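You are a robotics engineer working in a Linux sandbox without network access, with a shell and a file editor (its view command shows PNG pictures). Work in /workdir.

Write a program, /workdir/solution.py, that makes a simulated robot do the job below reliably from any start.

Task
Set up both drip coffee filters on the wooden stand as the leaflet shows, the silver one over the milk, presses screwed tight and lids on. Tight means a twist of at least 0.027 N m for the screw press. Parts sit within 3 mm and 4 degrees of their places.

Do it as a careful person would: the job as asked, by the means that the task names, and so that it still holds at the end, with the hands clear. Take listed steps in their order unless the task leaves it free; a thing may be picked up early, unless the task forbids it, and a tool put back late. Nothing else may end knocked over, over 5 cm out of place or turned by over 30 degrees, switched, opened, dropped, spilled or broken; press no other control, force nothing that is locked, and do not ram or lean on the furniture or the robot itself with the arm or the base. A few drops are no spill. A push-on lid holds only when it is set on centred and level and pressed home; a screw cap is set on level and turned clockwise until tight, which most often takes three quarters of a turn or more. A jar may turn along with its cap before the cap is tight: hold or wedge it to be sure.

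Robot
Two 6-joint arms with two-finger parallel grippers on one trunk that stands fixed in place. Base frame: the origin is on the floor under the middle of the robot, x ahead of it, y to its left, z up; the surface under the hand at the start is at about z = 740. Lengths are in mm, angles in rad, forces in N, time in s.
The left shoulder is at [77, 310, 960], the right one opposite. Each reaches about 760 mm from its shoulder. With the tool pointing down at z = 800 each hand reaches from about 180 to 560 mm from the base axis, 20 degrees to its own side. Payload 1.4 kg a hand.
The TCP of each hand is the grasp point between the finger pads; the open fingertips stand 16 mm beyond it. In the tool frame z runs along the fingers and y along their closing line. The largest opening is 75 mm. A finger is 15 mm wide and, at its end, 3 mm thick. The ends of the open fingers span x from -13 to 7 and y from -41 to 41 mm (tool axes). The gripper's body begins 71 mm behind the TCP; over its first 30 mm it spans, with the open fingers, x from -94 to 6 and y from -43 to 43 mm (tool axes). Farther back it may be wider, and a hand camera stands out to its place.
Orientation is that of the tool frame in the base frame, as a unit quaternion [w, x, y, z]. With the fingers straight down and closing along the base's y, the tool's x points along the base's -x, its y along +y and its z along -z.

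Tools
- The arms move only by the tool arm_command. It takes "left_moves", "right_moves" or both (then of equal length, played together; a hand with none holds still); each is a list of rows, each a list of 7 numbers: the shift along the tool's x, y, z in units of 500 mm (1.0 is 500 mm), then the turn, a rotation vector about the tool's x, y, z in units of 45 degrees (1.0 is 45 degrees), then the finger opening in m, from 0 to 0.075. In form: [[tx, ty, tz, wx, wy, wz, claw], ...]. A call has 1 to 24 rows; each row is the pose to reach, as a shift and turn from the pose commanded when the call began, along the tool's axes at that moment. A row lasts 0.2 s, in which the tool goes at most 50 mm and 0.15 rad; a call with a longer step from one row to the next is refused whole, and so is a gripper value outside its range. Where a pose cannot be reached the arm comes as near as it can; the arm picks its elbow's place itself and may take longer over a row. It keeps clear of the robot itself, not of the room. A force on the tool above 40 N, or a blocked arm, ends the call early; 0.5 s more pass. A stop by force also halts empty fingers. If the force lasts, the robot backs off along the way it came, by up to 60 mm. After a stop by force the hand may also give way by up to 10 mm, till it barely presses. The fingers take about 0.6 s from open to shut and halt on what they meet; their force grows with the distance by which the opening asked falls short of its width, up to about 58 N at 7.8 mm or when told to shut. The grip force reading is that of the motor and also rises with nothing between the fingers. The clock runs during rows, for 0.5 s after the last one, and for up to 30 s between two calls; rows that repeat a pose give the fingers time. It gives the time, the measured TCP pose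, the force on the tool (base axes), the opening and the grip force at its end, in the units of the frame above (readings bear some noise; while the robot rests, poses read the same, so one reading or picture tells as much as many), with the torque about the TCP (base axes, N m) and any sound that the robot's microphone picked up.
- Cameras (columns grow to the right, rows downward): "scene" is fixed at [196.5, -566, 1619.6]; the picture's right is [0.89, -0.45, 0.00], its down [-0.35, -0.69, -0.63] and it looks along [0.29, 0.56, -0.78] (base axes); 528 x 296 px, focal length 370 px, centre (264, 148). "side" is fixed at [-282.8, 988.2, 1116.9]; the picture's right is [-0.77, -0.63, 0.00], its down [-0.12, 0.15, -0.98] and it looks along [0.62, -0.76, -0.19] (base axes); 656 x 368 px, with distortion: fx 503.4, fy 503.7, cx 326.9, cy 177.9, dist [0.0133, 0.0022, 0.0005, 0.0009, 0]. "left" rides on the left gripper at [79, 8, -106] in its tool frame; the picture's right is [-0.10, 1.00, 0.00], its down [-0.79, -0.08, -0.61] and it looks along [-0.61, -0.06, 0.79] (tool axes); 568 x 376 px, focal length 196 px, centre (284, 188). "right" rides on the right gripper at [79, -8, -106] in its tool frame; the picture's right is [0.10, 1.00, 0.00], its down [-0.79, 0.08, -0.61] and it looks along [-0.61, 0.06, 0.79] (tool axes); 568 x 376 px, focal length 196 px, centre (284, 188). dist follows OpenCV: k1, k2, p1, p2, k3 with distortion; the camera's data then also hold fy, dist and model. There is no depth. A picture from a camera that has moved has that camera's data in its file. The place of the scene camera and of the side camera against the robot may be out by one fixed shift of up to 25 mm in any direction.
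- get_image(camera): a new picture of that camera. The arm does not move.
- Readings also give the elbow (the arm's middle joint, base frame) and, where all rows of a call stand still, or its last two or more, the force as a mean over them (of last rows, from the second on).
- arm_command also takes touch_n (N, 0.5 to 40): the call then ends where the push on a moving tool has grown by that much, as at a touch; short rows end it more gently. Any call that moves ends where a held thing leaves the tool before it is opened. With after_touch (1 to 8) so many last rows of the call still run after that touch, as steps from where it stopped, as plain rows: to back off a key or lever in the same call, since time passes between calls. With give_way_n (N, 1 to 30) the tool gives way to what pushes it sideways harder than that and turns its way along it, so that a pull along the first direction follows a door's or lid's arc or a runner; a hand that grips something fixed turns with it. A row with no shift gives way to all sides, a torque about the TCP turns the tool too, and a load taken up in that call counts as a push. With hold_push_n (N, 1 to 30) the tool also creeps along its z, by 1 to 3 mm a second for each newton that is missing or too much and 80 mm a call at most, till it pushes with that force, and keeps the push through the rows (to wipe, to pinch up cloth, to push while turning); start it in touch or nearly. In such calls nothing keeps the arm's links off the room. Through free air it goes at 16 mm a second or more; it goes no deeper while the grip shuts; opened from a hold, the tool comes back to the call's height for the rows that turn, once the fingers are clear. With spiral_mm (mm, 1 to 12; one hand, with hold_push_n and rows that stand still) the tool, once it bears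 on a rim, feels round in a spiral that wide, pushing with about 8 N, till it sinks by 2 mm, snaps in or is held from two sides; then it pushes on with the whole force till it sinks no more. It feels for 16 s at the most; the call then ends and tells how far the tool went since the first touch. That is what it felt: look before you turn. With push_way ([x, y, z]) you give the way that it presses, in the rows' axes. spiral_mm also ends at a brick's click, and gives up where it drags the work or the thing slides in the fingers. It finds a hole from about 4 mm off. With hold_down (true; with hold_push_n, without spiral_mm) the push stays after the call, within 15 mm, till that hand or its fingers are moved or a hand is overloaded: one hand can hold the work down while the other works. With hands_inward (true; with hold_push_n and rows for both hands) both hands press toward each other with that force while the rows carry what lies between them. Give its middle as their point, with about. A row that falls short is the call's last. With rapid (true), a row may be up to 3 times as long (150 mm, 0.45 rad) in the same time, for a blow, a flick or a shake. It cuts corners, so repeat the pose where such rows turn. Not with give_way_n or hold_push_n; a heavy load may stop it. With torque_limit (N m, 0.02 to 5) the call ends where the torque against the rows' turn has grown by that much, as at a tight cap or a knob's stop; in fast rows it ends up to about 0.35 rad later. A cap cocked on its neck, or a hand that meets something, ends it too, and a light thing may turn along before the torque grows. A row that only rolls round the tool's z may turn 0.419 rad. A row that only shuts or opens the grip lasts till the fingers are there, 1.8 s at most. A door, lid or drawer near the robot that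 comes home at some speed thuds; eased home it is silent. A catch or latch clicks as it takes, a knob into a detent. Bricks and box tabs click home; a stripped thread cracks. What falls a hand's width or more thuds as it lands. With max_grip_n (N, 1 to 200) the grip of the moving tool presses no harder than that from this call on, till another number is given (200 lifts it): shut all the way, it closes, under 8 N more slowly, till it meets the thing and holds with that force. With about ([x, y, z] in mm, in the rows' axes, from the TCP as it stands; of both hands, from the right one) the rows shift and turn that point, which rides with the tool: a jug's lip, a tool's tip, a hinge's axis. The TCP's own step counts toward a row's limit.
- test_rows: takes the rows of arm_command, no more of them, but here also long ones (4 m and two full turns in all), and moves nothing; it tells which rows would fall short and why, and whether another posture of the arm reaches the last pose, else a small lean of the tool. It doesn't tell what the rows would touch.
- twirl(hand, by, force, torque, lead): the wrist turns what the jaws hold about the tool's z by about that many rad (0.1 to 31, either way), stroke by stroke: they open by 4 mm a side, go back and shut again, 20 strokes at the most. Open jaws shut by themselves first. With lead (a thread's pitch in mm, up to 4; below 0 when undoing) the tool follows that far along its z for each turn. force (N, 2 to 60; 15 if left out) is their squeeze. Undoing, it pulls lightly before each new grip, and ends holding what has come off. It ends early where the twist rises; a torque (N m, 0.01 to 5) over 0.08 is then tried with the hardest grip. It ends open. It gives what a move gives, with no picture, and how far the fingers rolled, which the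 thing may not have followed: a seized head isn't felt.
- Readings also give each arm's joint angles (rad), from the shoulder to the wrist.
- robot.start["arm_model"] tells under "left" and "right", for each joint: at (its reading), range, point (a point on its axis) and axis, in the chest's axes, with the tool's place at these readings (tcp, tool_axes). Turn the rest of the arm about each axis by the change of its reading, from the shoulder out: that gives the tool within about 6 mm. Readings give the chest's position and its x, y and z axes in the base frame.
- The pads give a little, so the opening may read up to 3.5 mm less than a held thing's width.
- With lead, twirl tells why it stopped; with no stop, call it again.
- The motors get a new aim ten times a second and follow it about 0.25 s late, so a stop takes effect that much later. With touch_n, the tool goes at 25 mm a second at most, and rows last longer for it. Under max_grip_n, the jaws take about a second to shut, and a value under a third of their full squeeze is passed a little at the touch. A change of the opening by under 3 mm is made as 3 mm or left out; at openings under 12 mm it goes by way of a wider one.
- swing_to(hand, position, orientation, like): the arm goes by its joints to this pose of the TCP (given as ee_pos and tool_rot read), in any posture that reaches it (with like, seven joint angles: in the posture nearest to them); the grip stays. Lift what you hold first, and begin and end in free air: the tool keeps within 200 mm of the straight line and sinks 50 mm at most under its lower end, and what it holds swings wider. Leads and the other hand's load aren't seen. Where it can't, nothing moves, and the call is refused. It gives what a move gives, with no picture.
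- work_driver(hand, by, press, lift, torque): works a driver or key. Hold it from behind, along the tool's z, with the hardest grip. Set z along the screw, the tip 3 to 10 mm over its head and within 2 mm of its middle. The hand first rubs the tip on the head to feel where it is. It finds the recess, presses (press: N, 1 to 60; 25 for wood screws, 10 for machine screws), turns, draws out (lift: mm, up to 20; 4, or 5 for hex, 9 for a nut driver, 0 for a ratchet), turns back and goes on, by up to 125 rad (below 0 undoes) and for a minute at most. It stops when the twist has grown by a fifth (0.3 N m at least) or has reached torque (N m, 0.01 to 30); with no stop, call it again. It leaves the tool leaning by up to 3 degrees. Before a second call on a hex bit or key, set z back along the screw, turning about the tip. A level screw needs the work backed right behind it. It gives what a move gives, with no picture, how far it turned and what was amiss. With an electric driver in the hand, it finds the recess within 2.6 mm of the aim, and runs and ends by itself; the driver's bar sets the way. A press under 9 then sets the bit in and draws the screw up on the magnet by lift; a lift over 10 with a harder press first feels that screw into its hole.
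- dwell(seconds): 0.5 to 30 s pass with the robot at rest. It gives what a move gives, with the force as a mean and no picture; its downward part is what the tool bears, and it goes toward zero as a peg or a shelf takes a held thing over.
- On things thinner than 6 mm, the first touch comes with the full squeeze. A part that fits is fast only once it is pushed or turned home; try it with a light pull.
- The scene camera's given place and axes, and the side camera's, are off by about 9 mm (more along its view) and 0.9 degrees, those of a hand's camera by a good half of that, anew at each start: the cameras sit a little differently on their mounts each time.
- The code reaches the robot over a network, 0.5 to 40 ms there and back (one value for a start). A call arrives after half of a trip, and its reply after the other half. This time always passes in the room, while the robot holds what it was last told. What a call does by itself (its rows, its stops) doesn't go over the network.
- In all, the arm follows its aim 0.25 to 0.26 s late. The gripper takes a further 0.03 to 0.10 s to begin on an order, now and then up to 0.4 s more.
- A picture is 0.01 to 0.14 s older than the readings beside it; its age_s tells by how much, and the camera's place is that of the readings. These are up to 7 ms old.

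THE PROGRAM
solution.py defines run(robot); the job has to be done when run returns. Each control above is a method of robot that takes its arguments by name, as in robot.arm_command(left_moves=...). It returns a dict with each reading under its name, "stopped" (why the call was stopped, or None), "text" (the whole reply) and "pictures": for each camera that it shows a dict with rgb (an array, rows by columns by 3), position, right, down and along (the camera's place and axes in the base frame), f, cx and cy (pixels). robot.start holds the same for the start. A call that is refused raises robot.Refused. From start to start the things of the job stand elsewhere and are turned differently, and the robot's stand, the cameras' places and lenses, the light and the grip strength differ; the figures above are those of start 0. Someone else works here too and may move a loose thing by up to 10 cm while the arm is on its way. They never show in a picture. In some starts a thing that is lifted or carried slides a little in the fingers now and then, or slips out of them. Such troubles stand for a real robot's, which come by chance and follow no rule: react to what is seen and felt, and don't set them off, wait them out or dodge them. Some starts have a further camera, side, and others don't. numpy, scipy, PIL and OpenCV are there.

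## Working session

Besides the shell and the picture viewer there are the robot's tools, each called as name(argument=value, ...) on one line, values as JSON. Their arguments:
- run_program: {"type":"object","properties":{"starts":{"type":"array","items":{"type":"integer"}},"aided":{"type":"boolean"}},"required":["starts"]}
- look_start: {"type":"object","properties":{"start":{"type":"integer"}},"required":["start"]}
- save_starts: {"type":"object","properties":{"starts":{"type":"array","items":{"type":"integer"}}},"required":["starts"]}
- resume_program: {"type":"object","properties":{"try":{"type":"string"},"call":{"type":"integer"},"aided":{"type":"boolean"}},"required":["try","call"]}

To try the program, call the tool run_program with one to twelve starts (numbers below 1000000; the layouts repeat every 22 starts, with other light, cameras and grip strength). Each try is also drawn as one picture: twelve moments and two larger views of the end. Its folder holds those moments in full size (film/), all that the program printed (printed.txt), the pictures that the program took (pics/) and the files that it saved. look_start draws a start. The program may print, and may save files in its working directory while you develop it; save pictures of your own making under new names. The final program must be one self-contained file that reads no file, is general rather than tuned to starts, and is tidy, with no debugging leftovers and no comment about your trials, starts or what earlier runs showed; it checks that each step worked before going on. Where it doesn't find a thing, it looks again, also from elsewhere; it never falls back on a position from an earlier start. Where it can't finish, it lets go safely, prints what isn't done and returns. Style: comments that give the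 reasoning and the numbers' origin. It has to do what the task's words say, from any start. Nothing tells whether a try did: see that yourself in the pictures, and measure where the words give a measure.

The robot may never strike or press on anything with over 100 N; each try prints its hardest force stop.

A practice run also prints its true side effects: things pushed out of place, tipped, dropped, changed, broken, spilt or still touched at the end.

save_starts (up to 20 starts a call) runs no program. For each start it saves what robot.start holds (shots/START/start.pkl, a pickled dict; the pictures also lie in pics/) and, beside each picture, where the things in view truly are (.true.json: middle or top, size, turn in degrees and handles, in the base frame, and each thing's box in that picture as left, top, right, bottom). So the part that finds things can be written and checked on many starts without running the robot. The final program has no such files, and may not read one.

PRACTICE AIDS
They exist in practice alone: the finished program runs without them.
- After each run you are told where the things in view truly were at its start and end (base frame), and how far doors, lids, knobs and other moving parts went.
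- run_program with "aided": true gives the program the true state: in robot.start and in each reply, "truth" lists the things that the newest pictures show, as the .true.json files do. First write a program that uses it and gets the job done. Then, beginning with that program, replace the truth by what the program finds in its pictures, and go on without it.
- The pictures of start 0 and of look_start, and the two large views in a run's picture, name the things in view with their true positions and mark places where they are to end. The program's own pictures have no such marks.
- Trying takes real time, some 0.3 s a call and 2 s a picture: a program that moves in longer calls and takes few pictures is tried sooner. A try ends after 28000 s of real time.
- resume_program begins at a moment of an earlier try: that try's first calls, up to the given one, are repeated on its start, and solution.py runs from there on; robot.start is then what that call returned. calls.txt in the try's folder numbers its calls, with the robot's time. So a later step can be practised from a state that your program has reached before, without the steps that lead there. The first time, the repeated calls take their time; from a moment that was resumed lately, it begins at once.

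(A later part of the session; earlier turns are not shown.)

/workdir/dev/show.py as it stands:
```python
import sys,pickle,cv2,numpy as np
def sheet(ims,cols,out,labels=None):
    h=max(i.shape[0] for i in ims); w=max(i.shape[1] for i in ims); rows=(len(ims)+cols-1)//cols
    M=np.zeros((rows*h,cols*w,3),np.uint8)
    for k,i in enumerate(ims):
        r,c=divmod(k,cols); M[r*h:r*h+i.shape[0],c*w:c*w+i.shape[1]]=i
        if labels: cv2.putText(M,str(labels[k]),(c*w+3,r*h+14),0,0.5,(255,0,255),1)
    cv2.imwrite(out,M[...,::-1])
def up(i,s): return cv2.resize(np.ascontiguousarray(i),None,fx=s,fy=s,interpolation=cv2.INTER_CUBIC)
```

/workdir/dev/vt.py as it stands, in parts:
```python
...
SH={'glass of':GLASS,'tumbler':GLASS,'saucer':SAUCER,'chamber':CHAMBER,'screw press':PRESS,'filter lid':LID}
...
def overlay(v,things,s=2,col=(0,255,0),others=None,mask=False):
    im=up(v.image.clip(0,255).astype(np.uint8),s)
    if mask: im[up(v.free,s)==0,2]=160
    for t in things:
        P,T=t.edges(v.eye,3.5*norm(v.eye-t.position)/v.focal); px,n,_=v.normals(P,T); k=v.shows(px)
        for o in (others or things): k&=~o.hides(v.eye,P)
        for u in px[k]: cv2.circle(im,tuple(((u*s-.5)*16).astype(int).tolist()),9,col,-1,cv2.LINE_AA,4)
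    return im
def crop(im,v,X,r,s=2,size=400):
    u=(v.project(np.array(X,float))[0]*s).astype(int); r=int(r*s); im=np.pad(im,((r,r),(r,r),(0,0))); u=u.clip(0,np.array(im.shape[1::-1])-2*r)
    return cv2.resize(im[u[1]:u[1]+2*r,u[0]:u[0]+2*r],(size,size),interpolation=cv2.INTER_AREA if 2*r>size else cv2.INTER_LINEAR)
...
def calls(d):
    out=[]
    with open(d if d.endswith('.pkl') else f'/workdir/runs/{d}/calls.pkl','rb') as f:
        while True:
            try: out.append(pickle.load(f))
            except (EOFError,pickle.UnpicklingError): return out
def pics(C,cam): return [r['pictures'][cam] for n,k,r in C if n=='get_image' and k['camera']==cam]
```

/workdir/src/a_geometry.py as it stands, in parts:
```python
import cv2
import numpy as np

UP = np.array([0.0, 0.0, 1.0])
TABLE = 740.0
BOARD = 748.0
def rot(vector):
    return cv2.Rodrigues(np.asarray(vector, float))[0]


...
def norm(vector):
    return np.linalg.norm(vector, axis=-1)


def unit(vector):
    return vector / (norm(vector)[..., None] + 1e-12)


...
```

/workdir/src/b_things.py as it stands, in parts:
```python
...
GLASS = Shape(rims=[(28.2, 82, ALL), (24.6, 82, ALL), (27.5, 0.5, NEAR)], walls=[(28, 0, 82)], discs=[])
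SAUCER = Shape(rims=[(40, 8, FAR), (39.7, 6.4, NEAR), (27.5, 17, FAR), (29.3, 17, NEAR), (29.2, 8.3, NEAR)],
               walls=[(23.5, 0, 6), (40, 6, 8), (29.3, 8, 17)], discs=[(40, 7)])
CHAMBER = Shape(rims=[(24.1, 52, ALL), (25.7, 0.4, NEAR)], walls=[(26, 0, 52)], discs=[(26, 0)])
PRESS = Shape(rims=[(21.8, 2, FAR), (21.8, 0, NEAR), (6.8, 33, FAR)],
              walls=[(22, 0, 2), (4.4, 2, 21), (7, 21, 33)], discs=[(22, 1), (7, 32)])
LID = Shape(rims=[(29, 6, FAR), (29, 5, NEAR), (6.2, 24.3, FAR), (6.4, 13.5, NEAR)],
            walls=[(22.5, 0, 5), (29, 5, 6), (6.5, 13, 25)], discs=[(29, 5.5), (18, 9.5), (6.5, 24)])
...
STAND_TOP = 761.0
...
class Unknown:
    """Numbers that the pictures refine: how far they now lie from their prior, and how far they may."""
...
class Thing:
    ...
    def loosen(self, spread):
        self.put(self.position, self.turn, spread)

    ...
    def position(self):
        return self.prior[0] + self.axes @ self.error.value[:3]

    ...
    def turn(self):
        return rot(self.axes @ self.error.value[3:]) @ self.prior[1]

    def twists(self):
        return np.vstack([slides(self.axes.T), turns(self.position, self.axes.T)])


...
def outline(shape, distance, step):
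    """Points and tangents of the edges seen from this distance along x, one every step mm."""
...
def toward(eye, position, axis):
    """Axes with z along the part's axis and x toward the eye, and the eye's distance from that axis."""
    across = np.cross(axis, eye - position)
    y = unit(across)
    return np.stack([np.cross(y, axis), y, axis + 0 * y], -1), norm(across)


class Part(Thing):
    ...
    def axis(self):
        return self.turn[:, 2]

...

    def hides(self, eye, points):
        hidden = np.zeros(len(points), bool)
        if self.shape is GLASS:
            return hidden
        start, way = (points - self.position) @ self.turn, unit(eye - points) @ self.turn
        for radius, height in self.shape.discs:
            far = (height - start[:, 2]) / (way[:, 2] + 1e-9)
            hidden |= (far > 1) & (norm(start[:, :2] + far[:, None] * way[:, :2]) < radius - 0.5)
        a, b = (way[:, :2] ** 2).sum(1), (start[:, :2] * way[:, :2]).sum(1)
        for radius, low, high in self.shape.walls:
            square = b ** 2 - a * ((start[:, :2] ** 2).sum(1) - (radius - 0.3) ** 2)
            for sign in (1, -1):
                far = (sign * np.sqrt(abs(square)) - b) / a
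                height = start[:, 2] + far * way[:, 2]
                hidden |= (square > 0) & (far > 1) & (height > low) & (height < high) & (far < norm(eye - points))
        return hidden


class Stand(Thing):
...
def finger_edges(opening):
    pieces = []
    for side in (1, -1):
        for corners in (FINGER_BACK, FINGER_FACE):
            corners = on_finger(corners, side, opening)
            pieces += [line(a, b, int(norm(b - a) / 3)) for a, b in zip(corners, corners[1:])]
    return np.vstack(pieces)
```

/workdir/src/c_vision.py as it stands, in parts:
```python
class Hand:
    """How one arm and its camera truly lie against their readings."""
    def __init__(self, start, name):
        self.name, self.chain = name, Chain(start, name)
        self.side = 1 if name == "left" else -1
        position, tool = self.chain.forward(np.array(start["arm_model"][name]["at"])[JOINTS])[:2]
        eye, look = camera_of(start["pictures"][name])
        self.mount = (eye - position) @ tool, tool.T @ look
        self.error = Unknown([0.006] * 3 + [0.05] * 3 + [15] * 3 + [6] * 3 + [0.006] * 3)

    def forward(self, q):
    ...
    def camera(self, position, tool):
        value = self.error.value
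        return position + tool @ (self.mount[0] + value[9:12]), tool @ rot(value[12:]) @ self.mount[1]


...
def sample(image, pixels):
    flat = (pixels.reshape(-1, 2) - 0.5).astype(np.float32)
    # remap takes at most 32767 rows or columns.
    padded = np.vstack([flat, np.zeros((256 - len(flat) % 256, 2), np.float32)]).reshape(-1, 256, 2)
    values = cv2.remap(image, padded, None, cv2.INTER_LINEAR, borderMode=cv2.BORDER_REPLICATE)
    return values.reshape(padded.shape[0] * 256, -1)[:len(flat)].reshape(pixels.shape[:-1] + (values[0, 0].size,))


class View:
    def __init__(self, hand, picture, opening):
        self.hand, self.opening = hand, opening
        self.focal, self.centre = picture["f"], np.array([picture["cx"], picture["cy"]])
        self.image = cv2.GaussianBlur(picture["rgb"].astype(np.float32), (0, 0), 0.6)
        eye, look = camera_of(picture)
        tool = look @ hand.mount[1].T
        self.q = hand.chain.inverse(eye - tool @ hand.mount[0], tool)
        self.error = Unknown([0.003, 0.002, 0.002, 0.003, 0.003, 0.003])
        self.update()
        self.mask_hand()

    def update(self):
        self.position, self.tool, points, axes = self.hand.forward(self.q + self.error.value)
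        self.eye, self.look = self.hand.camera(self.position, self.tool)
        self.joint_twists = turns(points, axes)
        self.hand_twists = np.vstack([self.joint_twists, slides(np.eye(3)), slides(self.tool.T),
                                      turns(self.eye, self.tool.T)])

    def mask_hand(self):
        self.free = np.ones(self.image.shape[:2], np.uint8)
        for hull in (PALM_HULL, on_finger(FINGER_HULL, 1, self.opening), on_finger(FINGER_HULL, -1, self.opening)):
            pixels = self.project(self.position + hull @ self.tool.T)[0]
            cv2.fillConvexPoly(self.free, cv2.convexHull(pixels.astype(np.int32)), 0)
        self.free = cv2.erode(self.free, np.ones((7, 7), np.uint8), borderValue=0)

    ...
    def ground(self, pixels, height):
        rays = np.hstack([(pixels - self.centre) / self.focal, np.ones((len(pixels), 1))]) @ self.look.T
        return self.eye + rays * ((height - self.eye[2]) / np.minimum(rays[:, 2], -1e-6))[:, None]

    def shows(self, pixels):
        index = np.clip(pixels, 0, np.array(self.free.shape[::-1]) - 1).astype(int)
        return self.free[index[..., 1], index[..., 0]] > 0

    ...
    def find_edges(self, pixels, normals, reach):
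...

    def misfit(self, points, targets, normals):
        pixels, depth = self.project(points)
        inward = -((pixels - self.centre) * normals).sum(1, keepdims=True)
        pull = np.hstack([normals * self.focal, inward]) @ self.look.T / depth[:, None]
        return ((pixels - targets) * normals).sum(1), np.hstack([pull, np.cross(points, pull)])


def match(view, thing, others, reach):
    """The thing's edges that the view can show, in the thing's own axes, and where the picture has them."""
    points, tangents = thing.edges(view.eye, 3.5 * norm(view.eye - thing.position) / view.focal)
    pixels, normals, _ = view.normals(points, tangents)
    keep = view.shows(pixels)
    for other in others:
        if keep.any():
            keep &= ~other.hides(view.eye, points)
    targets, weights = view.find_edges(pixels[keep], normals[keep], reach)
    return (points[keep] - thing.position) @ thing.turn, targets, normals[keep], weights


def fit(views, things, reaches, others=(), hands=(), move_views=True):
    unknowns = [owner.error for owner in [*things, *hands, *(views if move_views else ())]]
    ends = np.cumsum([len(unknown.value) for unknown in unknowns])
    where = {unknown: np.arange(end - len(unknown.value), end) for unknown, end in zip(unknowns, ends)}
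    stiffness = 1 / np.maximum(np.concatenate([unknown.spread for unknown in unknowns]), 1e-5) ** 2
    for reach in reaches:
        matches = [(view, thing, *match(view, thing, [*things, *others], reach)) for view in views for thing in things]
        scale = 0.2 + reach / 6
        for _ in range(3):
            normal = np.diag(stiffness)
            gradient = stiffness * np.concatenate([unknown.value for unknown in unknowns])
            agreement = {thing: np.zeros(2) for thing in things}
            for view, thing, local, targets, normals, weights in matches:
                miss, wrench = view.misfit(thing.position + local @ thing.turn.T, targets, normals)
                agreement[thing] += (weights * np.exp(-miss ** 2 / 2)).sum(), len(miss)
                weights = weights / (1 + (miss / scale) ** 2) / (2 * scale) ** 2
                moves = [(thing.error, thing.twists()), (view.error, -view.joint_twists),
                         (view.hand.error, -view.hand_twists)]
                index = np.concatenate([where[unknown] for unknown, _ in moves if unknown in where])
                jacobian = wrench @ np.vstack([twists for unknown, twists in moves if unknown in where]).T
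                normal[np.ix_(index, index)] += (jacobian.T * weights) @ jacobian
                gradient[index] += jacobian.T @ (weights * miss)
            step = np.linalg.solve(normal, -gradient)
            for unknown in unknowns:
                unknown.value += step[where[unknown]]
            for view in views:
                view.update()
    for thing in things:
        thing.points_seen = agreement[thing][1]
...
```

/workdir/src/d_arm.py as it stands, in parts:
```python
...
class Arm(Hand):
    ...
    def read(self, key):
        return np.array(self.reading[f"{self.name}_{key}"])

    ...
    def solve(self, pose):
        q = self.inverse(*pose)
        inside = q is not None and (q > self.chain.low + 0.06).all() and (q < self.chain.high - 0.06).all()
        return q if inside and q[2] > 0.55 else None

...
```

View /workdir/pics/a.png

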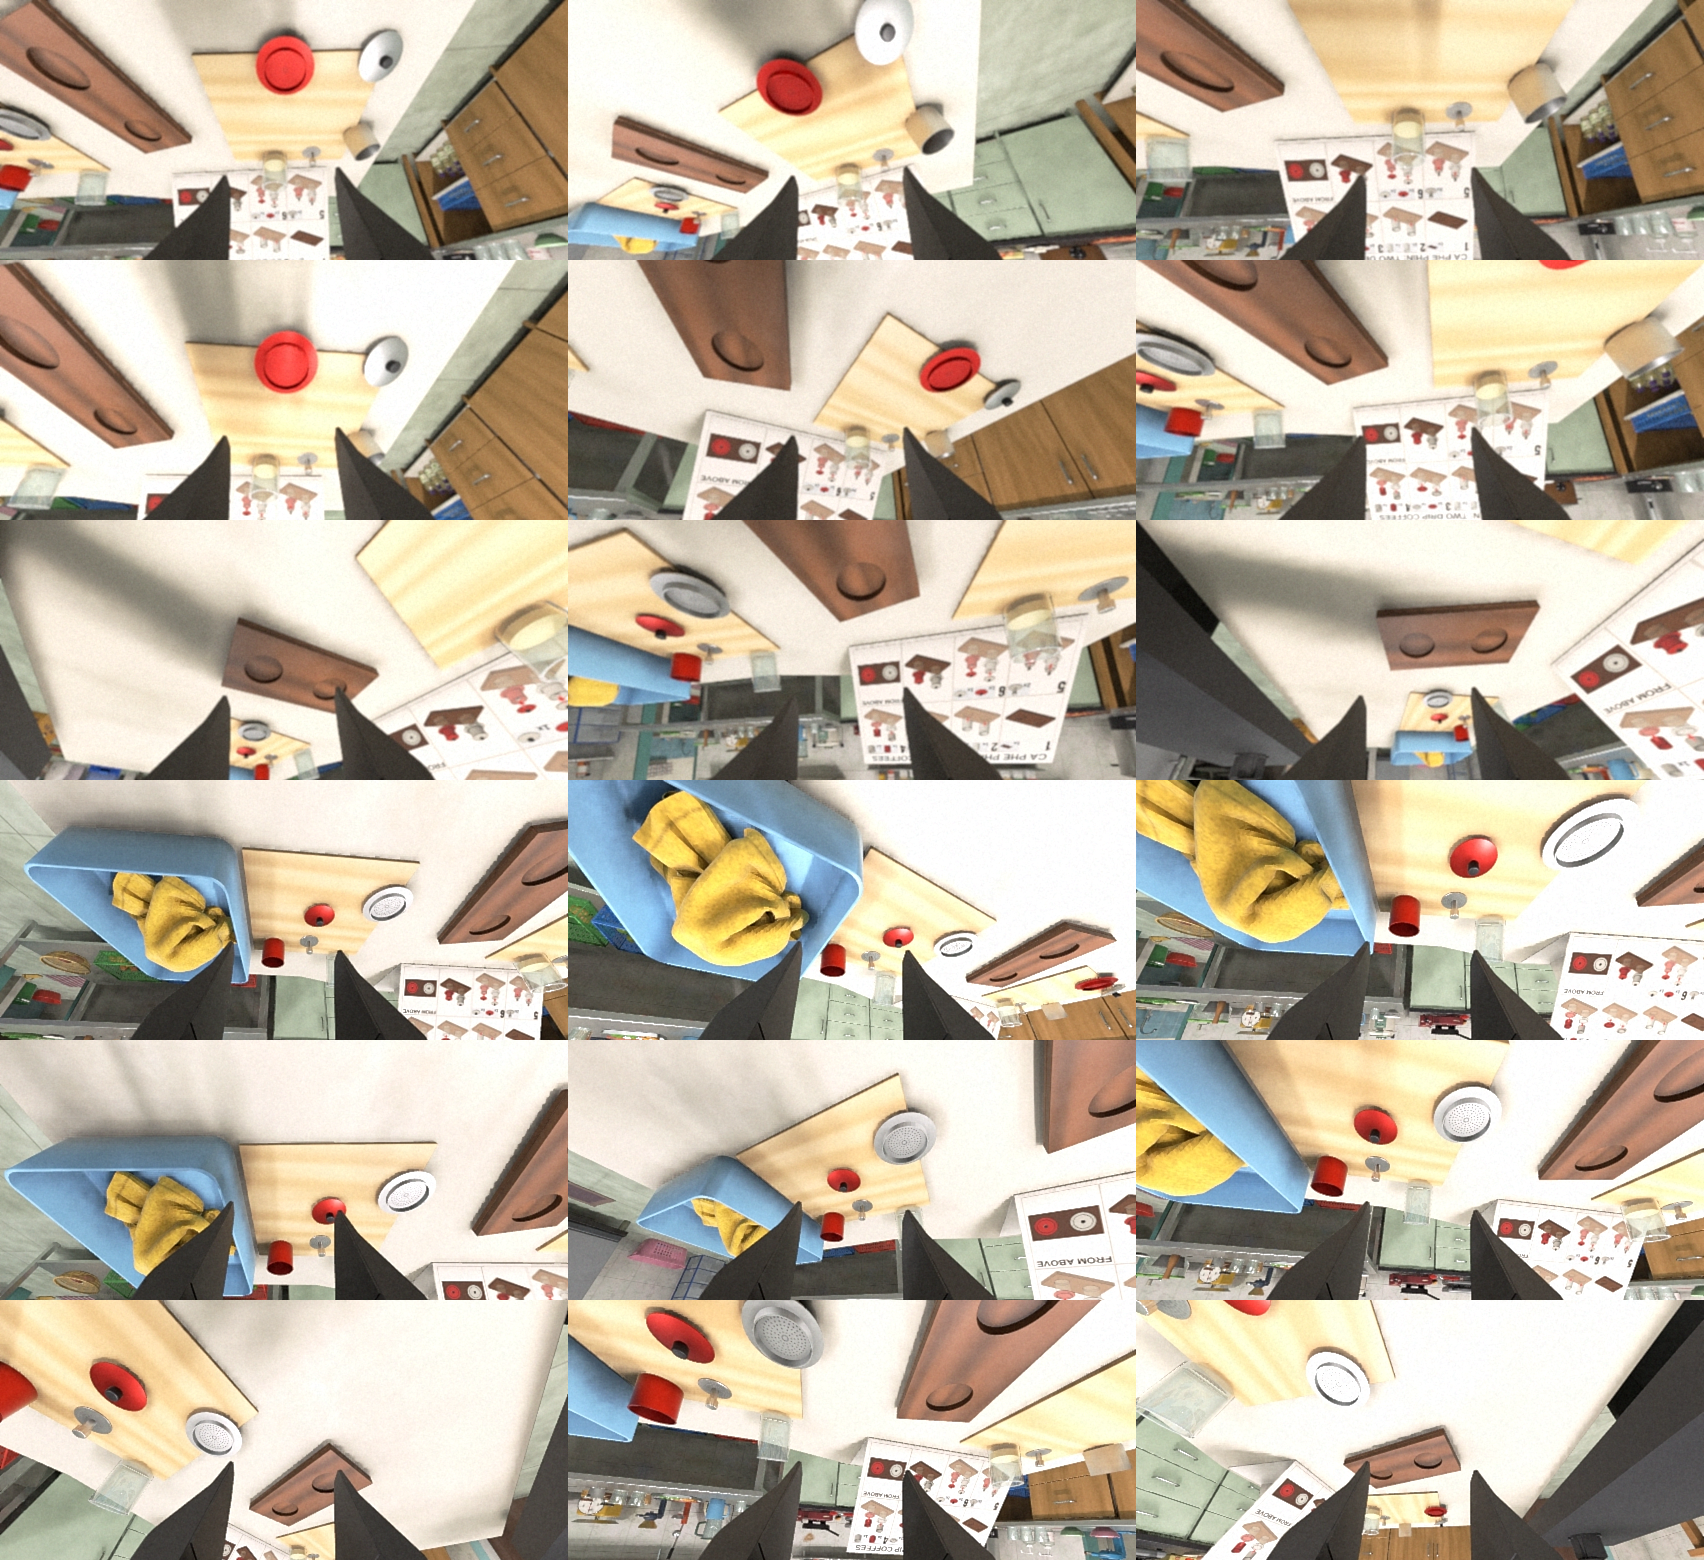

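```bash
cd /workdir; python - <<'E'
s=open('src/c_vision.py').read()
i=s.index('def match(view'); 
s=s[:i]+'''def match(view, thing, others, reach):
    """The thing's edges that the view can show, in the thing's own axes, and where the picture has them."""
    points, tangents = thing.edges(view.eye, 3.5 * norm(view.eye - thing.position) / view.focal)
    pixels, normals, _ = view.normals(points, tangents)
    keep = view.shows(pixels)
    for other in others:
        if keep.any() and other.may_hide(view.eye, thing):
            keep &= ~other.hides(view.eye, points)
    targets, weights = view.find_edges(pixels[keep], normals[keep], reach)
    return (points[keep] - thing.position) @ thing.turn, targets, normals[keep], weights


def adjust(matches, owners, scales):
    """Gauss-Newton steps on the owners' errors. An edge that misses by over scale pixels counts less and less."""
    unknowns = [owner.error for owner in owners]
    ends = np.cumsum([len(unknown.value) for unknown in unknowns])
    where = {owner: np.arange(end - len(owner.error.value), end) for owner, end in zip(owners, ends)}
    stiffness = 1 / np.maximum(np.concatenate([unknown.spread for unknown in unknowns]), 1e-5) ** 2
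    for scale in scales:
        normal = np.diag(stiffness)
        gradient = stiffness * np.concatenate([unknown.value for unknown in unknowns])
        for view, thing, local, targets, normals, weights in matches:
            miss, wrench = view.misfit(thing.position + local @ thing.turn.T, targets, normals)
            weights = weights / (1 + (miss / scale) ** 2) / (2 * min(scale, 1)) ** 2
            moves = {thing: thing.twists(), view: -view.joint_twists, view.hand: -view.hand_twists}
            index = np.concatenate([where[owner] for owner in moves if owner in where])
            jacobian = wrench @ np.vstack([moves[owner] for owner in moves if owner in where]).T
            normal[np.ix_(index, index)] += (jacobian.T * weights) @ jacobian
            gradient[index] += jacobian.T @ (weights * miss)
        step = np.linalg.solve(normal, -gradient)
        for owner in owners:
            owner.error.value += step[where[owner]]
        for view in {found[0] for found in matches}:
            view.update()


def fit(views, things, reaches, others=(), also=()):
    """Draw the things' edges onto the pictures' edges, looking fewer pixels aside each round."""
    for reach in reaches:
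        matches = [(view, thing, *match(view, thing, [*things, *others], reach)) for view in views for thing in things]
        matches = [found for found in matches if len(found[2])]
        adjust(matches, [*things, *also], [0.2 + reach / 6] * 3)
    for thing in things:
        thing.agreement, thing.points_seen = 0.0, sum(len(found[2]) for found in matches if found[1] is thing)
    for view, thing, local, targets, normals, weights in matches:
        miss = view.misfit(thing.position + local @ thing.turn.T, targets, normals)[0]
        thing.agreement += (weights * np.exp(-miss ** 2 / 2)).sum() / thing.points_seen


def likeness(views, shape, positions, axes, blur):
    """For each of many poses, how well the pictures' edges run along the shape's: about 0 by chance, 1 at best."""
    total, count = np.zeros(len(positions)), np.zeros(len(positions))
    for view in views:
        frames, distances = toward(view.eye, positions, axes)
        field, size = view.directions(blur), norm(view.eye - positions.mean(0)) / view.focal
        local = outline(shape, np.median(distances), max(4 * size, 5)).astype(np.float32)
        frames, origins = (frames.transpose(0, 2, 1) @ view.look).astype(np.float32), (positions - view.eye) @ view.look
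        for first in range(0, len(positions), 1000):
            some = slice(first, first + 1000)
            points = local[:, :3] @ frames[some] + origins[some, None].astype(np.float32)
            tangents = local[:, 3:] @ frames[some]
            flat = points[..., :2] / np.maximum(points[..., 2:], 1)
            along = (tangents[..., :2] - flat * tangents[..., 2:]).view(np.complex64)[..., 0]
            seen = sample(field, flat * np.float32(view.focal) + view.centre.astype(np.float32))
            doubled = along * along / (abs(along) ** 2 + 1e-9)
            total[some] += (seen[..., 0] * doubled.real + seen[..., 1] * doubled.imag).mean(1)
            count[some] += seen[..., 2].mean(1)
    return total / (count + 0.15 * len(views))


def fit_camera_mount(views):
    """Shift the camera on its mount till the fingers' outline lies where these pictures, all with one opening, have it."""
    hand = views[0].hand
    # The fingers are dark in every picture, the background in few.
    merged = copy.copy(views[0])
    merged.image = np.sort([view.image.max(2) for view in views], 0)[-2]
    edges = finger_edges(merged.opening)
    points, tangents = merged.position + edges[:, :3] @ merged.tool.T, edges[:, 3:] @ merged.tool.T

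    def outline_from(shift):
        return merged.normals(points - merged.tool @ shift, tangents)[:2]

    def contrast(shift):
        pixels, normals = outline_from(shift)
        return abs(sample(merged.image, pixels + 2 * normals) - sample(merged.image, pixels - 2 * normals)).sum()

    shift = np.array(max(itertools.product(np.arange(-18, 19, 3.0), repeat=3), key=contrast))
    for reach in (5, 3, 2, 2):
        pixels, normals = outline_from(shift)
        targets, weights = merged.find_edges(pixels, normals, reach)
        miss, wrench = merged.misfit(points - merged.tool @ shift, targets, normals)
        weights = np.sqrt(weights / (1 + (miss / (reach / 4)) ** 2))
        shift += np.linalg.lstsq(wrench[:, :3] @ merged.tool * weights[:, None], miss * weights, rcond=None)[0]
    hand.mount_shift = shift
    for view in views:
        view.update()
        view.mask_hand()
'''
s=s.replace('''        self.error = Unknown([0.006] * 3 + [0.05] * 3 + [15] * 3 + [6] * 3 + [0.006] * 3)
''','''        self.mount_shift = np.zeros(3)
        self.error = Unknown([0.006] * 3 + [0.05] * 3 + [15] * 3 + [0.5] * 3 + [0.006] * 3)
''')
s=s.replace("(self.mount[0] + value[9:12])","(self.mount[0] + self.mount_shift + value[9:12])")
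s=s.replace('''    def misfit(self''','''    def directions(self, blur):
        """The direction of the edge near each pixel as a doubled angle, scaled by how sure it is, and the mask."""
        across, down = (cv2.Sobel(self.image, cv2.CV_32F, *way, scale=1 / 8) for way in ((1, 0), (0, 1)))
        xx, yy, xy = (across * across).sum(2), (down * down).sum(2), (across * down).sum(2)
        sure = self.free / (xx + yy + 6 ** 2)
        return cv2.GaussianBlur(np.dstack([(yy - xx) * sure, -2 * xy * sure, self.free]), (0, 0), blur)

    def misfit(self''')
open('src/c_vision.py','w').write(s)
s=open('src/a_geometry.py').read()
s=s.replace("import cv2\n","import copy\nimport itertools\n\nimport cv2\n",1)
open('src/a_geometry.py','w').write(s)
s=open('src/b_things.py').read()
s=s.replace('''    def hides(self, eye, points):
        hidden = np.zeros(len(points), bool)
        if self.shape is GLASS:
            return hidden
''','''    def may_hide(self, eye, thing):
        aside = norm(np.cross(unit(thing.position - eye), self.position - eye))
        return self.shape is not GLASS and (aside < 130 or isinstance(thing, Stand))

    def hides(self, eye, points):
        hidden = np.zeros(len(points), bool)
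''')
s=s.replace('''    def hides(self, eye, points):
        local = (points - self.position)''','''    def may_hide(self, eye, thing):
        return thing is not self

    def hides(self, eye, points):
        local = (points - self.position)''')
open('src/b_things.py','w').write(s)
E
cat > src/e_finding.py <<'E'


def brown_patch(view):
    """The ground points of the largest patch of the stand's brown in the middle of the table."""
    red, green, blue = cv2.blur(view.image, (3, 3)).transpose(2, 0, 1) + 1
    brown = (red > 1.24 * green) & (red < 2.2 * green) & (green < 1.65 * blue) & (red > 50) & (view.free > 0)
    brown = cv2.morphologyEx(brown.astype(np.uint8), cv2.MORPH_OPEN, np.ones((5, 5), np.uint8))
    patches = [view.ground(contour[:, 0] + 0.5, (TABLE + STAND_TOP) / 2)[:, :2].astype(np.float32)
               for contour in cv2.findContours(brown, cv2.RETR_EXTERNAL, cv2.CHAIN_APPROX_NONE)[0]]
    patches = [patch for patch in patches if norm(patch - [500, 0]).max() < 380]
    return max(patches, key=cv2.contourArea, default=None)


def sight_stand(view):
    """The stand as this one view alone has it, or None."""
    patch = brown_patch(view)
    if patch is None:
        return None
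    centre, sides, angle = cv2.minAreaRect(patch)
    if not (190 < max(sides) < 310 and 100 < min(sides) < 190):
        return None
    stand = Stand([*centre, TABLE], rot(UP * np.radians(angle + 90 * (sides[1] > sides[0]))))
    stand.loosen([20, 20, 20, 0.06, 0.06, 0.1])
    fit([view], [stand], (10, 8, 5, 3, 2))
    return stand if stand.agreement > 0.6 else None


def calibrate(views):
    """Find the stand, and with it, as a target of known size, the errors of the arms that took these views."""
    sightings = [(view, stand) for view in views for stand in [sight_stand(view)] if stand]
    hands = list(dict.fromkeys(view.hand for view in views))
    if any(sum(view.hand is hand for view, _ in sightings) < 2 for hand in hands):
        return None
    heading = sightings[0][1].turn[:, 0]
    stand = Stand([*np.median([seen.position[:2] for _, seen in sightings], 0), TABLE],
                  rot(UP * np.arctan2(heading[1], heading[0])))
    stand.loosen([50, 50, 0, 0, 0, 0.3])
    matches = []
    for view, seen in sightings:
        local, *found = match(view, seen, [], 2)
        matches.append((view, stand, local if seen.turn[:, 0] @ heading > 0 else local * [-1, -1, 1], *found))
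    adjust(matches, [stand, *hands, *dict(sightings)], (30, 30, 10, 3, 1, 1))
    for view in views:
        view.update()
    fit(views, [stand], (6, 4, 2), also=[*hands, *views])
    return stand
E
cat >> dev/vt.py <<'E'
def survey_views(d):
    C=calls(d); st=C[0][2]; H=[Hand(st,h) for h in ('left','right')]
    V=[[View(h,p,75) for p in [st['pictures'][h.name]]+pics(C,h.name)] for h in H]
    T={}
    for n,k,r in C:
        for t in r.get('truth',[]):
            if 'size' in t: T[t['name'],t['centre'][1]>0]=t
    return H,V,list(T.values())
E
cat > dev/t7.py <<'E'
exec(open('/workdir/dev/vt.py').read())
for s in range(11):
    H,V,T=survey_views(f'016_start{s}'); t0=time.time()
    for v in V: fit_camera_mount(v)
    t1=time.time(); o=' '.join(''.join('%d'%(x.agreement*10) if x else '.' for x in map(sight_stand,v)) for v in V)
    t2=time.time(); S=calibrate(V[0]+V[1]); t=[t for t in T if 'stand' in t['name']][0]
    print(s,o,S and (S.position[:2]-t['centre'][:2],round((np.degrees(np.arctan2(S.turn[1,0],S.turn[0,0]))-t['yaw']+90)%180-90,1),round(S.agreement,2)),[np.degrees(h.error.value[:6]) for h in H],'%.1f %.1f'%(t1-t0,time.time()-t2))
E
python dev/t7.py
```

```text
0 888.8..8.8 777.7..8.8 (array([-7.1,  1.4]), np.float64(-0.4), np.float64(0.81)) [array([-0.1,  0.1,  0.1,  2.5, -0.6, -2.9]), array([-0.1, -0. ,  0.1,  0.4, -1.6, -0.9])] 0.4 0.3
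1 78.....7.7 886......8 (array([-10.1,  -1.3]), np.float64(0.4), np.float64(0.83)) [array([-0.2, -0.1,  0. ,  5. ,  0.1,  3.1]), array([-0.2, -0. ,  0. ,  0.9,  0.5, -2.6])] 0.4 0.3
2 888.8.8888 87768868.8 (array([-3.4, -1.4]), np.float64(-0.4), np.float64(0.84)) [array([ 0.1,  0.1, -0. , -0.8,  0.2, -0.5]), array([ 0.1,  0.1, -0. ,  2.7,  0.9,  1. ])] 0.4 0.3
3 887.8..7.7 888....8.8 (array([ 0.4, -2.1]), np.float64(0.2), np.float64(0.8)) [array([-0. ,  0. ,  0. , -1.5, -1. ,  1.7]), array([-0. ,  0.1,  0. ,  1.3,  0.2,  1.4])] 0.4 0.3
4 .86.668..8 .888898898 (array([-5.2, -4.9]), np.float64(-0.1), np.float64(0.85)) [array([-0.5, -0. ,  0.1,  2.8, -3.8, -0.4]), array([-0.4, -0.1,  0. , -0.9, -1. , -2.8])] 0.4 0.3
5 888....8.8 .9..8.99.9 (array([17.5, -3.1]), np.float64(0.4), np.float64(0.88)) [array([-0.2,  0.1, -0.1, -3.4,  0.3,  1.6]), array([-0.2,  0.1, -0.1, -5.3,  0.8, -3.3])] 0.4 0.2
6 788.88.6.8 888.8..9.9 (array([2.1, 2.3]), np.float64(0.3), np.float64(0.84)) [array([-0.3, -0. , -0.1, -3.5,  0.4,  0.1]), array([-0.4,  0.3, -0. ,  3.3, -0.6,  2. ])] 0.4 0.3
7 888.7..7.7 787....8.8 (array([-8.2,  0.7]), np.float64(0.6), np.float64(0.82)) [array([-0.1, -0.1,  0.1,  1.2, -1.1, -0.2]), array([-0.1,  0.2,  0. ,  2.2, -1.2, -0.6])] 0.4 0.2
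8 888.8..8.8 887....8.8 (array([ 0.5, -0.4]), np.float64(-0.3), np.float64(0.85)) [array([-0.2,  0.2, -0.1, -2. ,  0.2, -0.3]), array([-0.2,  0.3, -0. ,  1.9,  0.2, -0.1])] 0.4 0.2
9 88..8..8.8 766....7.7 (array([-0.4, -7.1]), np.float64(-0.2), np.float64(0.81)) [array([ 0. ,  0.1, -0.1, -2.2, -1.6,  3. ]), array([ 0. , -0. ,  0.1,  2.3,  2.6,  1.7])] 0.4 0.3
10 8.8.....88 .66.79.8.8 (array([-4.1, -5.3]), np.float64(-0.7), np.float64(0.87)) [array([ 0. , -0.1,  0. , -1.1, -1.1,  1.9]), array([-0. , -0.1,  0.1,  3.1,  2. , -2.1])] 0.4 0.3
```

```bash
cd /workdir; cat >> src/e_finding.py <<'E'


LEANS = np.array([UP] + [rot(UP * way) @ rot([0.28, 0, 0]) @ UP for way in np.radians(np.arange(0, 360, 30))])


def grid(*steps):
    return np.stack(np.meshgrid(*steps, indexing="ij"), -1).reshape(-1, len(steps))


def best_pose(views, shape, positions, axes, blur=1.2):
    best = likeness(views, shape, positions, axes, blur).argmax()
    return positions[best], axes[best]


def candidates(views, shape, low, high, count):
    """The likeliest places for this shape within a rectangle of the table, upright or leaning off a board."""
    places = grid(np.arange(low[0], high[0], 4), np.arange(low[1], high[1], 4), [BOARD - 2])
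    scores = likeness(views, shape, places, np.tile(UP, (len(places), 1)), 1.3)
    near = grid(*[np.linspace(-1, 1, 9) * (6 + shape.height / 8)] * 2, [0])
    axes = np.repeat(LEANS, len(near), 0)
    for _ in range(count):
        place = places[scores.argmax()]
        scores[norm(places - place) < 30] = -1
        feet = place + np.tile(near, (len(LEANS), 1)) - (axes - UP) * [1, 1, 0] * shape.height / 2
        part = Part("", shape, *best_pose(views, shape, feet, axes))
        part.loosen([5, 5, 3, 0.1, 0.1, 0])
        fit(views, [part], (4, 2))
        part.likeness = likeness(views, shape, part.position[None], part.axis[None], 0.7)[0]
        yield part
E
python - <<'E'
s=open('/workdir/src/c_vision.py').read()
s=s.replace('''        across, down = (cv2.Sobel(self.image, cv2.CV_32F, *way, scale=1 / 8) for way in ((1, 0), (0, 1)))
        xx, yy, xy = (across * across).sum(2), (down * down).sum(2), (across * down).sum(2)
        sure = self.free / (xx + yy + 6 ** 2)
        return cv2.GaussianBlur(np.dstack([(yy - xx) * sure, -2 * xy * sure, self.free]), (0, 0), blur)
''','''        if self.field is None:
            across, down = (cv2.Sobel(self.image, cv2.CV_32F, *way, scale=1 / 8) for way in ((1, 0), (0, 1)))
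            xx, yy, xy = (across * across).sum(2), (down * down).sum(2), (across * down).sum(2)
            sure = self.free / (xx + yy + 6 ** 2)
            self.field = np.dstack([(yy - xx) * sure, -2 * xy * sure, self.free])
        return cv2.GaussianBlur(self.field, (0, 0), blur)
''')
s=s.replace("        self.update()\n        self.mask_hand()\n","        self.update()\n        self.mask_hand()\n",1)
s=s.replace("        self.free = np.ones(self.image.shape[:2], np.uint8)\n","        self.free, self.field = np.ones(self.image.shape[:2], np.uint8), None\n")
open('/workdir/src/c_vision.py','w').write(s)
E
cat > dev/t8.py <<'E'
exec(open('/workdir/dev/vt.py').read())
N={GLASS:'G',SAUCER:'S',CHAMBER:'C',PRESS:'P',LID:'L'}
for s in range(11):
    H,V,T=survey_views(f'016_start{s}'); t0=time.time()
    for v in V: fit_camera_mount(v)
    S=calibrate(V[0]+V[1]); t=[t for t in T if 'stand' in t['name']][0]; off=S.position[:2]-t['centre'][:2]
    TP=[(sh,np.array(t['centre'][:2])+off,t['tilt']) for t in T for k,sh in SH.items() if k in t['name']]
    for v,h in zip(V,H):
        o=''
        for sh in N:
            o+=' | '+N[sh]
            for p in candidates(v[1:],sh,(380,min(h.side*90,h.side*540)),(760,max(h.side*90,h.side*540)),3):
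                c=(p.position+p.axis*sh.height/2)[:2]; near=min(TP,key=lambda t:norm(t[1]-c)); d=norm(near[1]-c)
                o+=' %d'%(p.likeness*100)+('*%d/%d'%(d,p.lean-near[2]) if d<12 and near[0] is sh else N[near[0]].lower() if d<40 else '')
        print(s,h.name[0],o)
print(time.time()-t0)
E
python dev/t8.py
```

```text
0 l  | G 41*3/0 19c 12 | S 69*3/0 27l 26c | C 56*5/0 33g 20 | P 40*3/0 26l 22s | L 59*5/1 40s 26c
0 r  | G 43*1/1 20 32 | S 66*1/1 39l 26g | C 71*3/0 29g 16 | P 50*3/0 28c 25l | L 66*3/1 42s 26c
1 l  | G 36*5/0 48 20c | S 58*1/0 43l 31 | C 56*3/0 29g 23 | P 51*3/1 35l 20g | L 71*1/0 37s 35
1 r  | G 42*2/1 21c 15 | S 62*1/0 34l 29c | C 73*1/0 33g 24s | P 23c 28*1/0 19s | L 64*2/1 41s 27c
2 l  | G 39*3/1 23s 13 | S 64*3/0 29l 25 | C 35g 26s 18 | P 50*2/0 20g 21s | L 41s 57*5/0 23g
2 r  | G 39*2/1 26c 20 | S 65*1/0 40l 27c | C 66*4/1 31g 26l | P 55*2/0 26c 23s | L 68*3/0 45s 27c
3 l  | G 32*2/0 15s 48 | S 61*3/0 22 28l | C 28g 25s 22 | P 48*5/1 19g 22l | L 37s 59*5/0 29g
3 r  | G 33*4/-1 19 32 | S 63*2/0 48l 20 | C 69*4/0 29g 23l | P 52*3/0 26c 29l | L 71*2/0 42s 24p
4 l  | G 46*2/0 20c 16 | S 67*2/0 29g 26l | C 58*4/0 36g 27s | P 41*4/0 23l 24c | L 58*4/0 41s 31c
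4 r  | G 36*3/0 21 28 | S 63*2/0 32l 20 | C 54*3/1 27g 29l | P 48*3/1 22c 25l | L 63*2/0 35s 23
5 l  | G 39*2/0 20s 15c | S 63*1/0 37l 24 | C 56*2/0 31g 21s | P 44*2/0 32l 16 | L 63*3/0 32s 29g
5 r  | G 42*3/0 22 34 | S 58*1/0 37l 28 | C 70*1/1 29g 18 | P 43*3/0 24c 21c | L 62*3/0 33s 35
6 l  | G 31*6/1 48 24s | S 62*1/0 33 28l | C 58*1/0 28g 25 | P 48*2/0 28l 19g | L 54*3/1 35s 34
6 r  | G 45*2/0 30 29c | S 66*2/0 36l 18 | C 69*2/0 34g 29s | P 49*2/0 28l 22c | L 66*2/0 39s 26g
7 l  | G 34*3/1 18c 16s | S 67*1/0 40l 28c | C 67*0/0 27s 24g | P 42*2/0 32l 20s | L 68*1/0 43s 32c
7 r  | G 43*3/0 30c 32 | S 65*2/0 43l 28c | C 74*4/0 30g 25l | P 48*4/0 22c 23s | L 63*5/0 42s 28c
8 l  | G 40*3/1 18c 47 | S 62*1/0 28c 29 | C 59*2/0 33g 26s | P 37*2/0 22c 20g | L 53*3/0 39s 31
8 r  | G 45*1/0 25c 30 | S 66*1/0 46l 21c | C 73*2/0 29g 27s | P 50*2/1 24c 30l | L 72*1/1 39s 27c
9 l  | G 39*4/1 12 10 | S 68*2/0 34l 20 | C 59*4/1 32g 26s | P 50*5/0 23g 28l | L 66*3/0 36s 27c
9 r  | G 53*2/0 32 32c | S 67*1/0 36l 22c | C 66*3/0 35g 29s | P 55*2/0 20c 28l | L 64*2/0 43s 25g
10 l  | G 37*2/0 22c 12s | S 60*5/0 30l 25 | C 67*2/0 29g 21 | P 50*2/0 19s 26l | L 64*3/0 35s 26c
10 r  | G 43*2/1 17 18c | S 59*1/0 35l 30 | C 60*3/0 32g 24s | P 47*1/0 25c 19s | L 63*2/0 38s 40
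5.6900200843811035
```

```bash
cd /workdir; cat > dev/t9.py <<'E'
exec(open('/workdir/dev/vt.py').read())
ims=[]
for s,i,sh,n in ((2,0,CHAMBER,3),(3,0,CHAMBER,3),(3,0,GLASS,3),(1,1,PRESS,2)):
    H,V,T=survey_views(f'016_start{s}'); t0=time.time()
    for v in V: fit_camera_mount(v)
    S=calibrate(V[0]+V[1]); h=H[i]; v=V[i]
    P=list(candidates(v[1:],sh,(380,min(h.side*90,h.side*540)),(760,max(h.side*90,h.side*540)),8))
    print([(p.position,int(p.lean),int(p.likeness*100)) for p in P])
    X=P[2].position if sh is GLASS else [t for t in T if ('silver filter chamber' if sh is CHAMBER else 'press') in t['name'] and t['centre'][1]*h.side>0][0]['centre']
    for w in v[1:7]: ims.append(crop(overlay(w,P[:n],4),w,X,45,4,260))
sheet(ims,6,'/workdir/pics/a.png')
E
python dev/t9.py
```

```text
[(array([638.4, 199.3, 746. ]), 14, 35), (array([447.6, 294.2, 746.8]), 16, 26), (array([731. , 142.7, 746.1]), 15, 18), (array([642.8, 437.5, 745.4]), 14, 44), (array([516.3, 439.6, 744.9]), 13, 17), (array([747.9,  88.8, 746.7]), 18, 18), (array([742. , 526.7, 748.1]), 13, 15), (array([480.9, 416.9, 743.9]), 2, 12)]
[(array([659. , 297.5, 747.1]), 12, 28), (array([444.1, 332.6, 746.6]), 17, 25), (array([735.8, 192.8, 745.1]), 14, 22), (array([604.8, 468.9, 745.3]), 17, 48), (array([447.1, 459.7, 746.7]), 16, 18), (array([507.3,  96.5, 745.4]), 16, 16), (array([754.9, 136.9, 745.6]), 18, 17), (array([726.2,  95.1, 743.2]), 22, 25)]
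[(array([667.6, 297.6, 746.2]), 0, 32), (array([441.2, 334. , 746.3]), 17, 15), (array([737.8,  81.9, 746.2]), 19, 48), (array([437.9, 263.4, 745.5]), 16, 14), (array([410.3, 363.8, 746.1]), 15, 13), (array([451.3, 458.7, 746.7]), 16, 12), (array([744.6, 245.9, 745.2]), 19, 7), (array([592. , 465.1, 745.5]), 14, 15)]
[(array([ 552.3, -173.4,  748.6]), 12, 23), (array([ 639.3, -176.5,  744. ]), 1, 28), (array([ 439. , -208.5,  747.3]), 14, 19), (array([ 459.1, -348.3,  744.5]), 16, 27), (array([ 422.9, -208.2,  745.7]), 16, 13), (array([ 634.4, -263.8,  746. ]), 13, 15), (array([ 523.8, -372.4,  746.2]), 17, 12), (array([ 452.3, -152. ,  745.6]), 17, 14)]
```

View /workdir/pics/a.png

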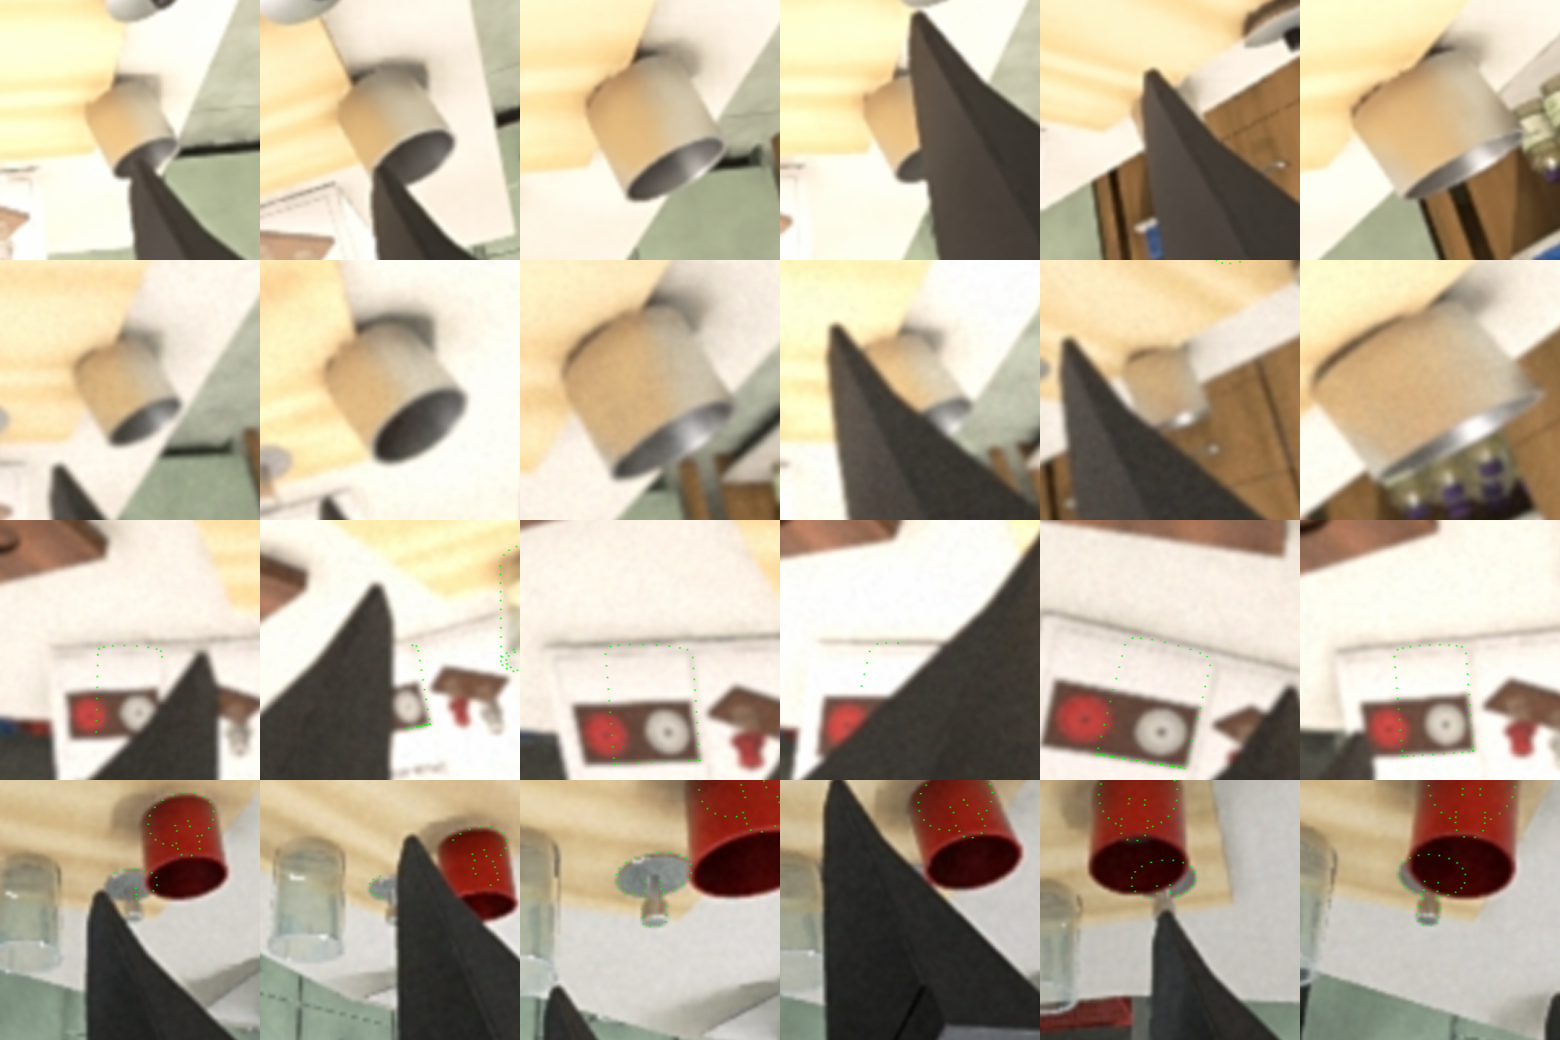

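```bash
cd /workdir; cat > dev/t9.py <<'E'
exec(open('/workdir/dev/vt.py').read())
ims=[]
for s in (0,1,3,4,6,9):
    H,V,T=survey_views(f'016_start{s}')
    for v in V: fit_camera_mount(v)
    S=calibrate(V[0]+V[1]); t=[t for t in T if 'stand' in t['name']][0]; off=S.position-t['centre']; off[2]=0
    for v,n in zip(V,('milk','tumbler')):
        X=[t for t in T if n in t['name']][0]['centre']+off
        for w in (v[1],v[3],v[6],v[7]): ims.append(crop(up(w.image.clip(0,255).astype(np.uint8),4),w,X,196*60/((X-w.eye)@w.look)[2],4,190)[::-1,::-1])
sheet(ims,8,'/workdir/pics/a.png')
E
python dev/t9.py
```

```text
(no output)
```

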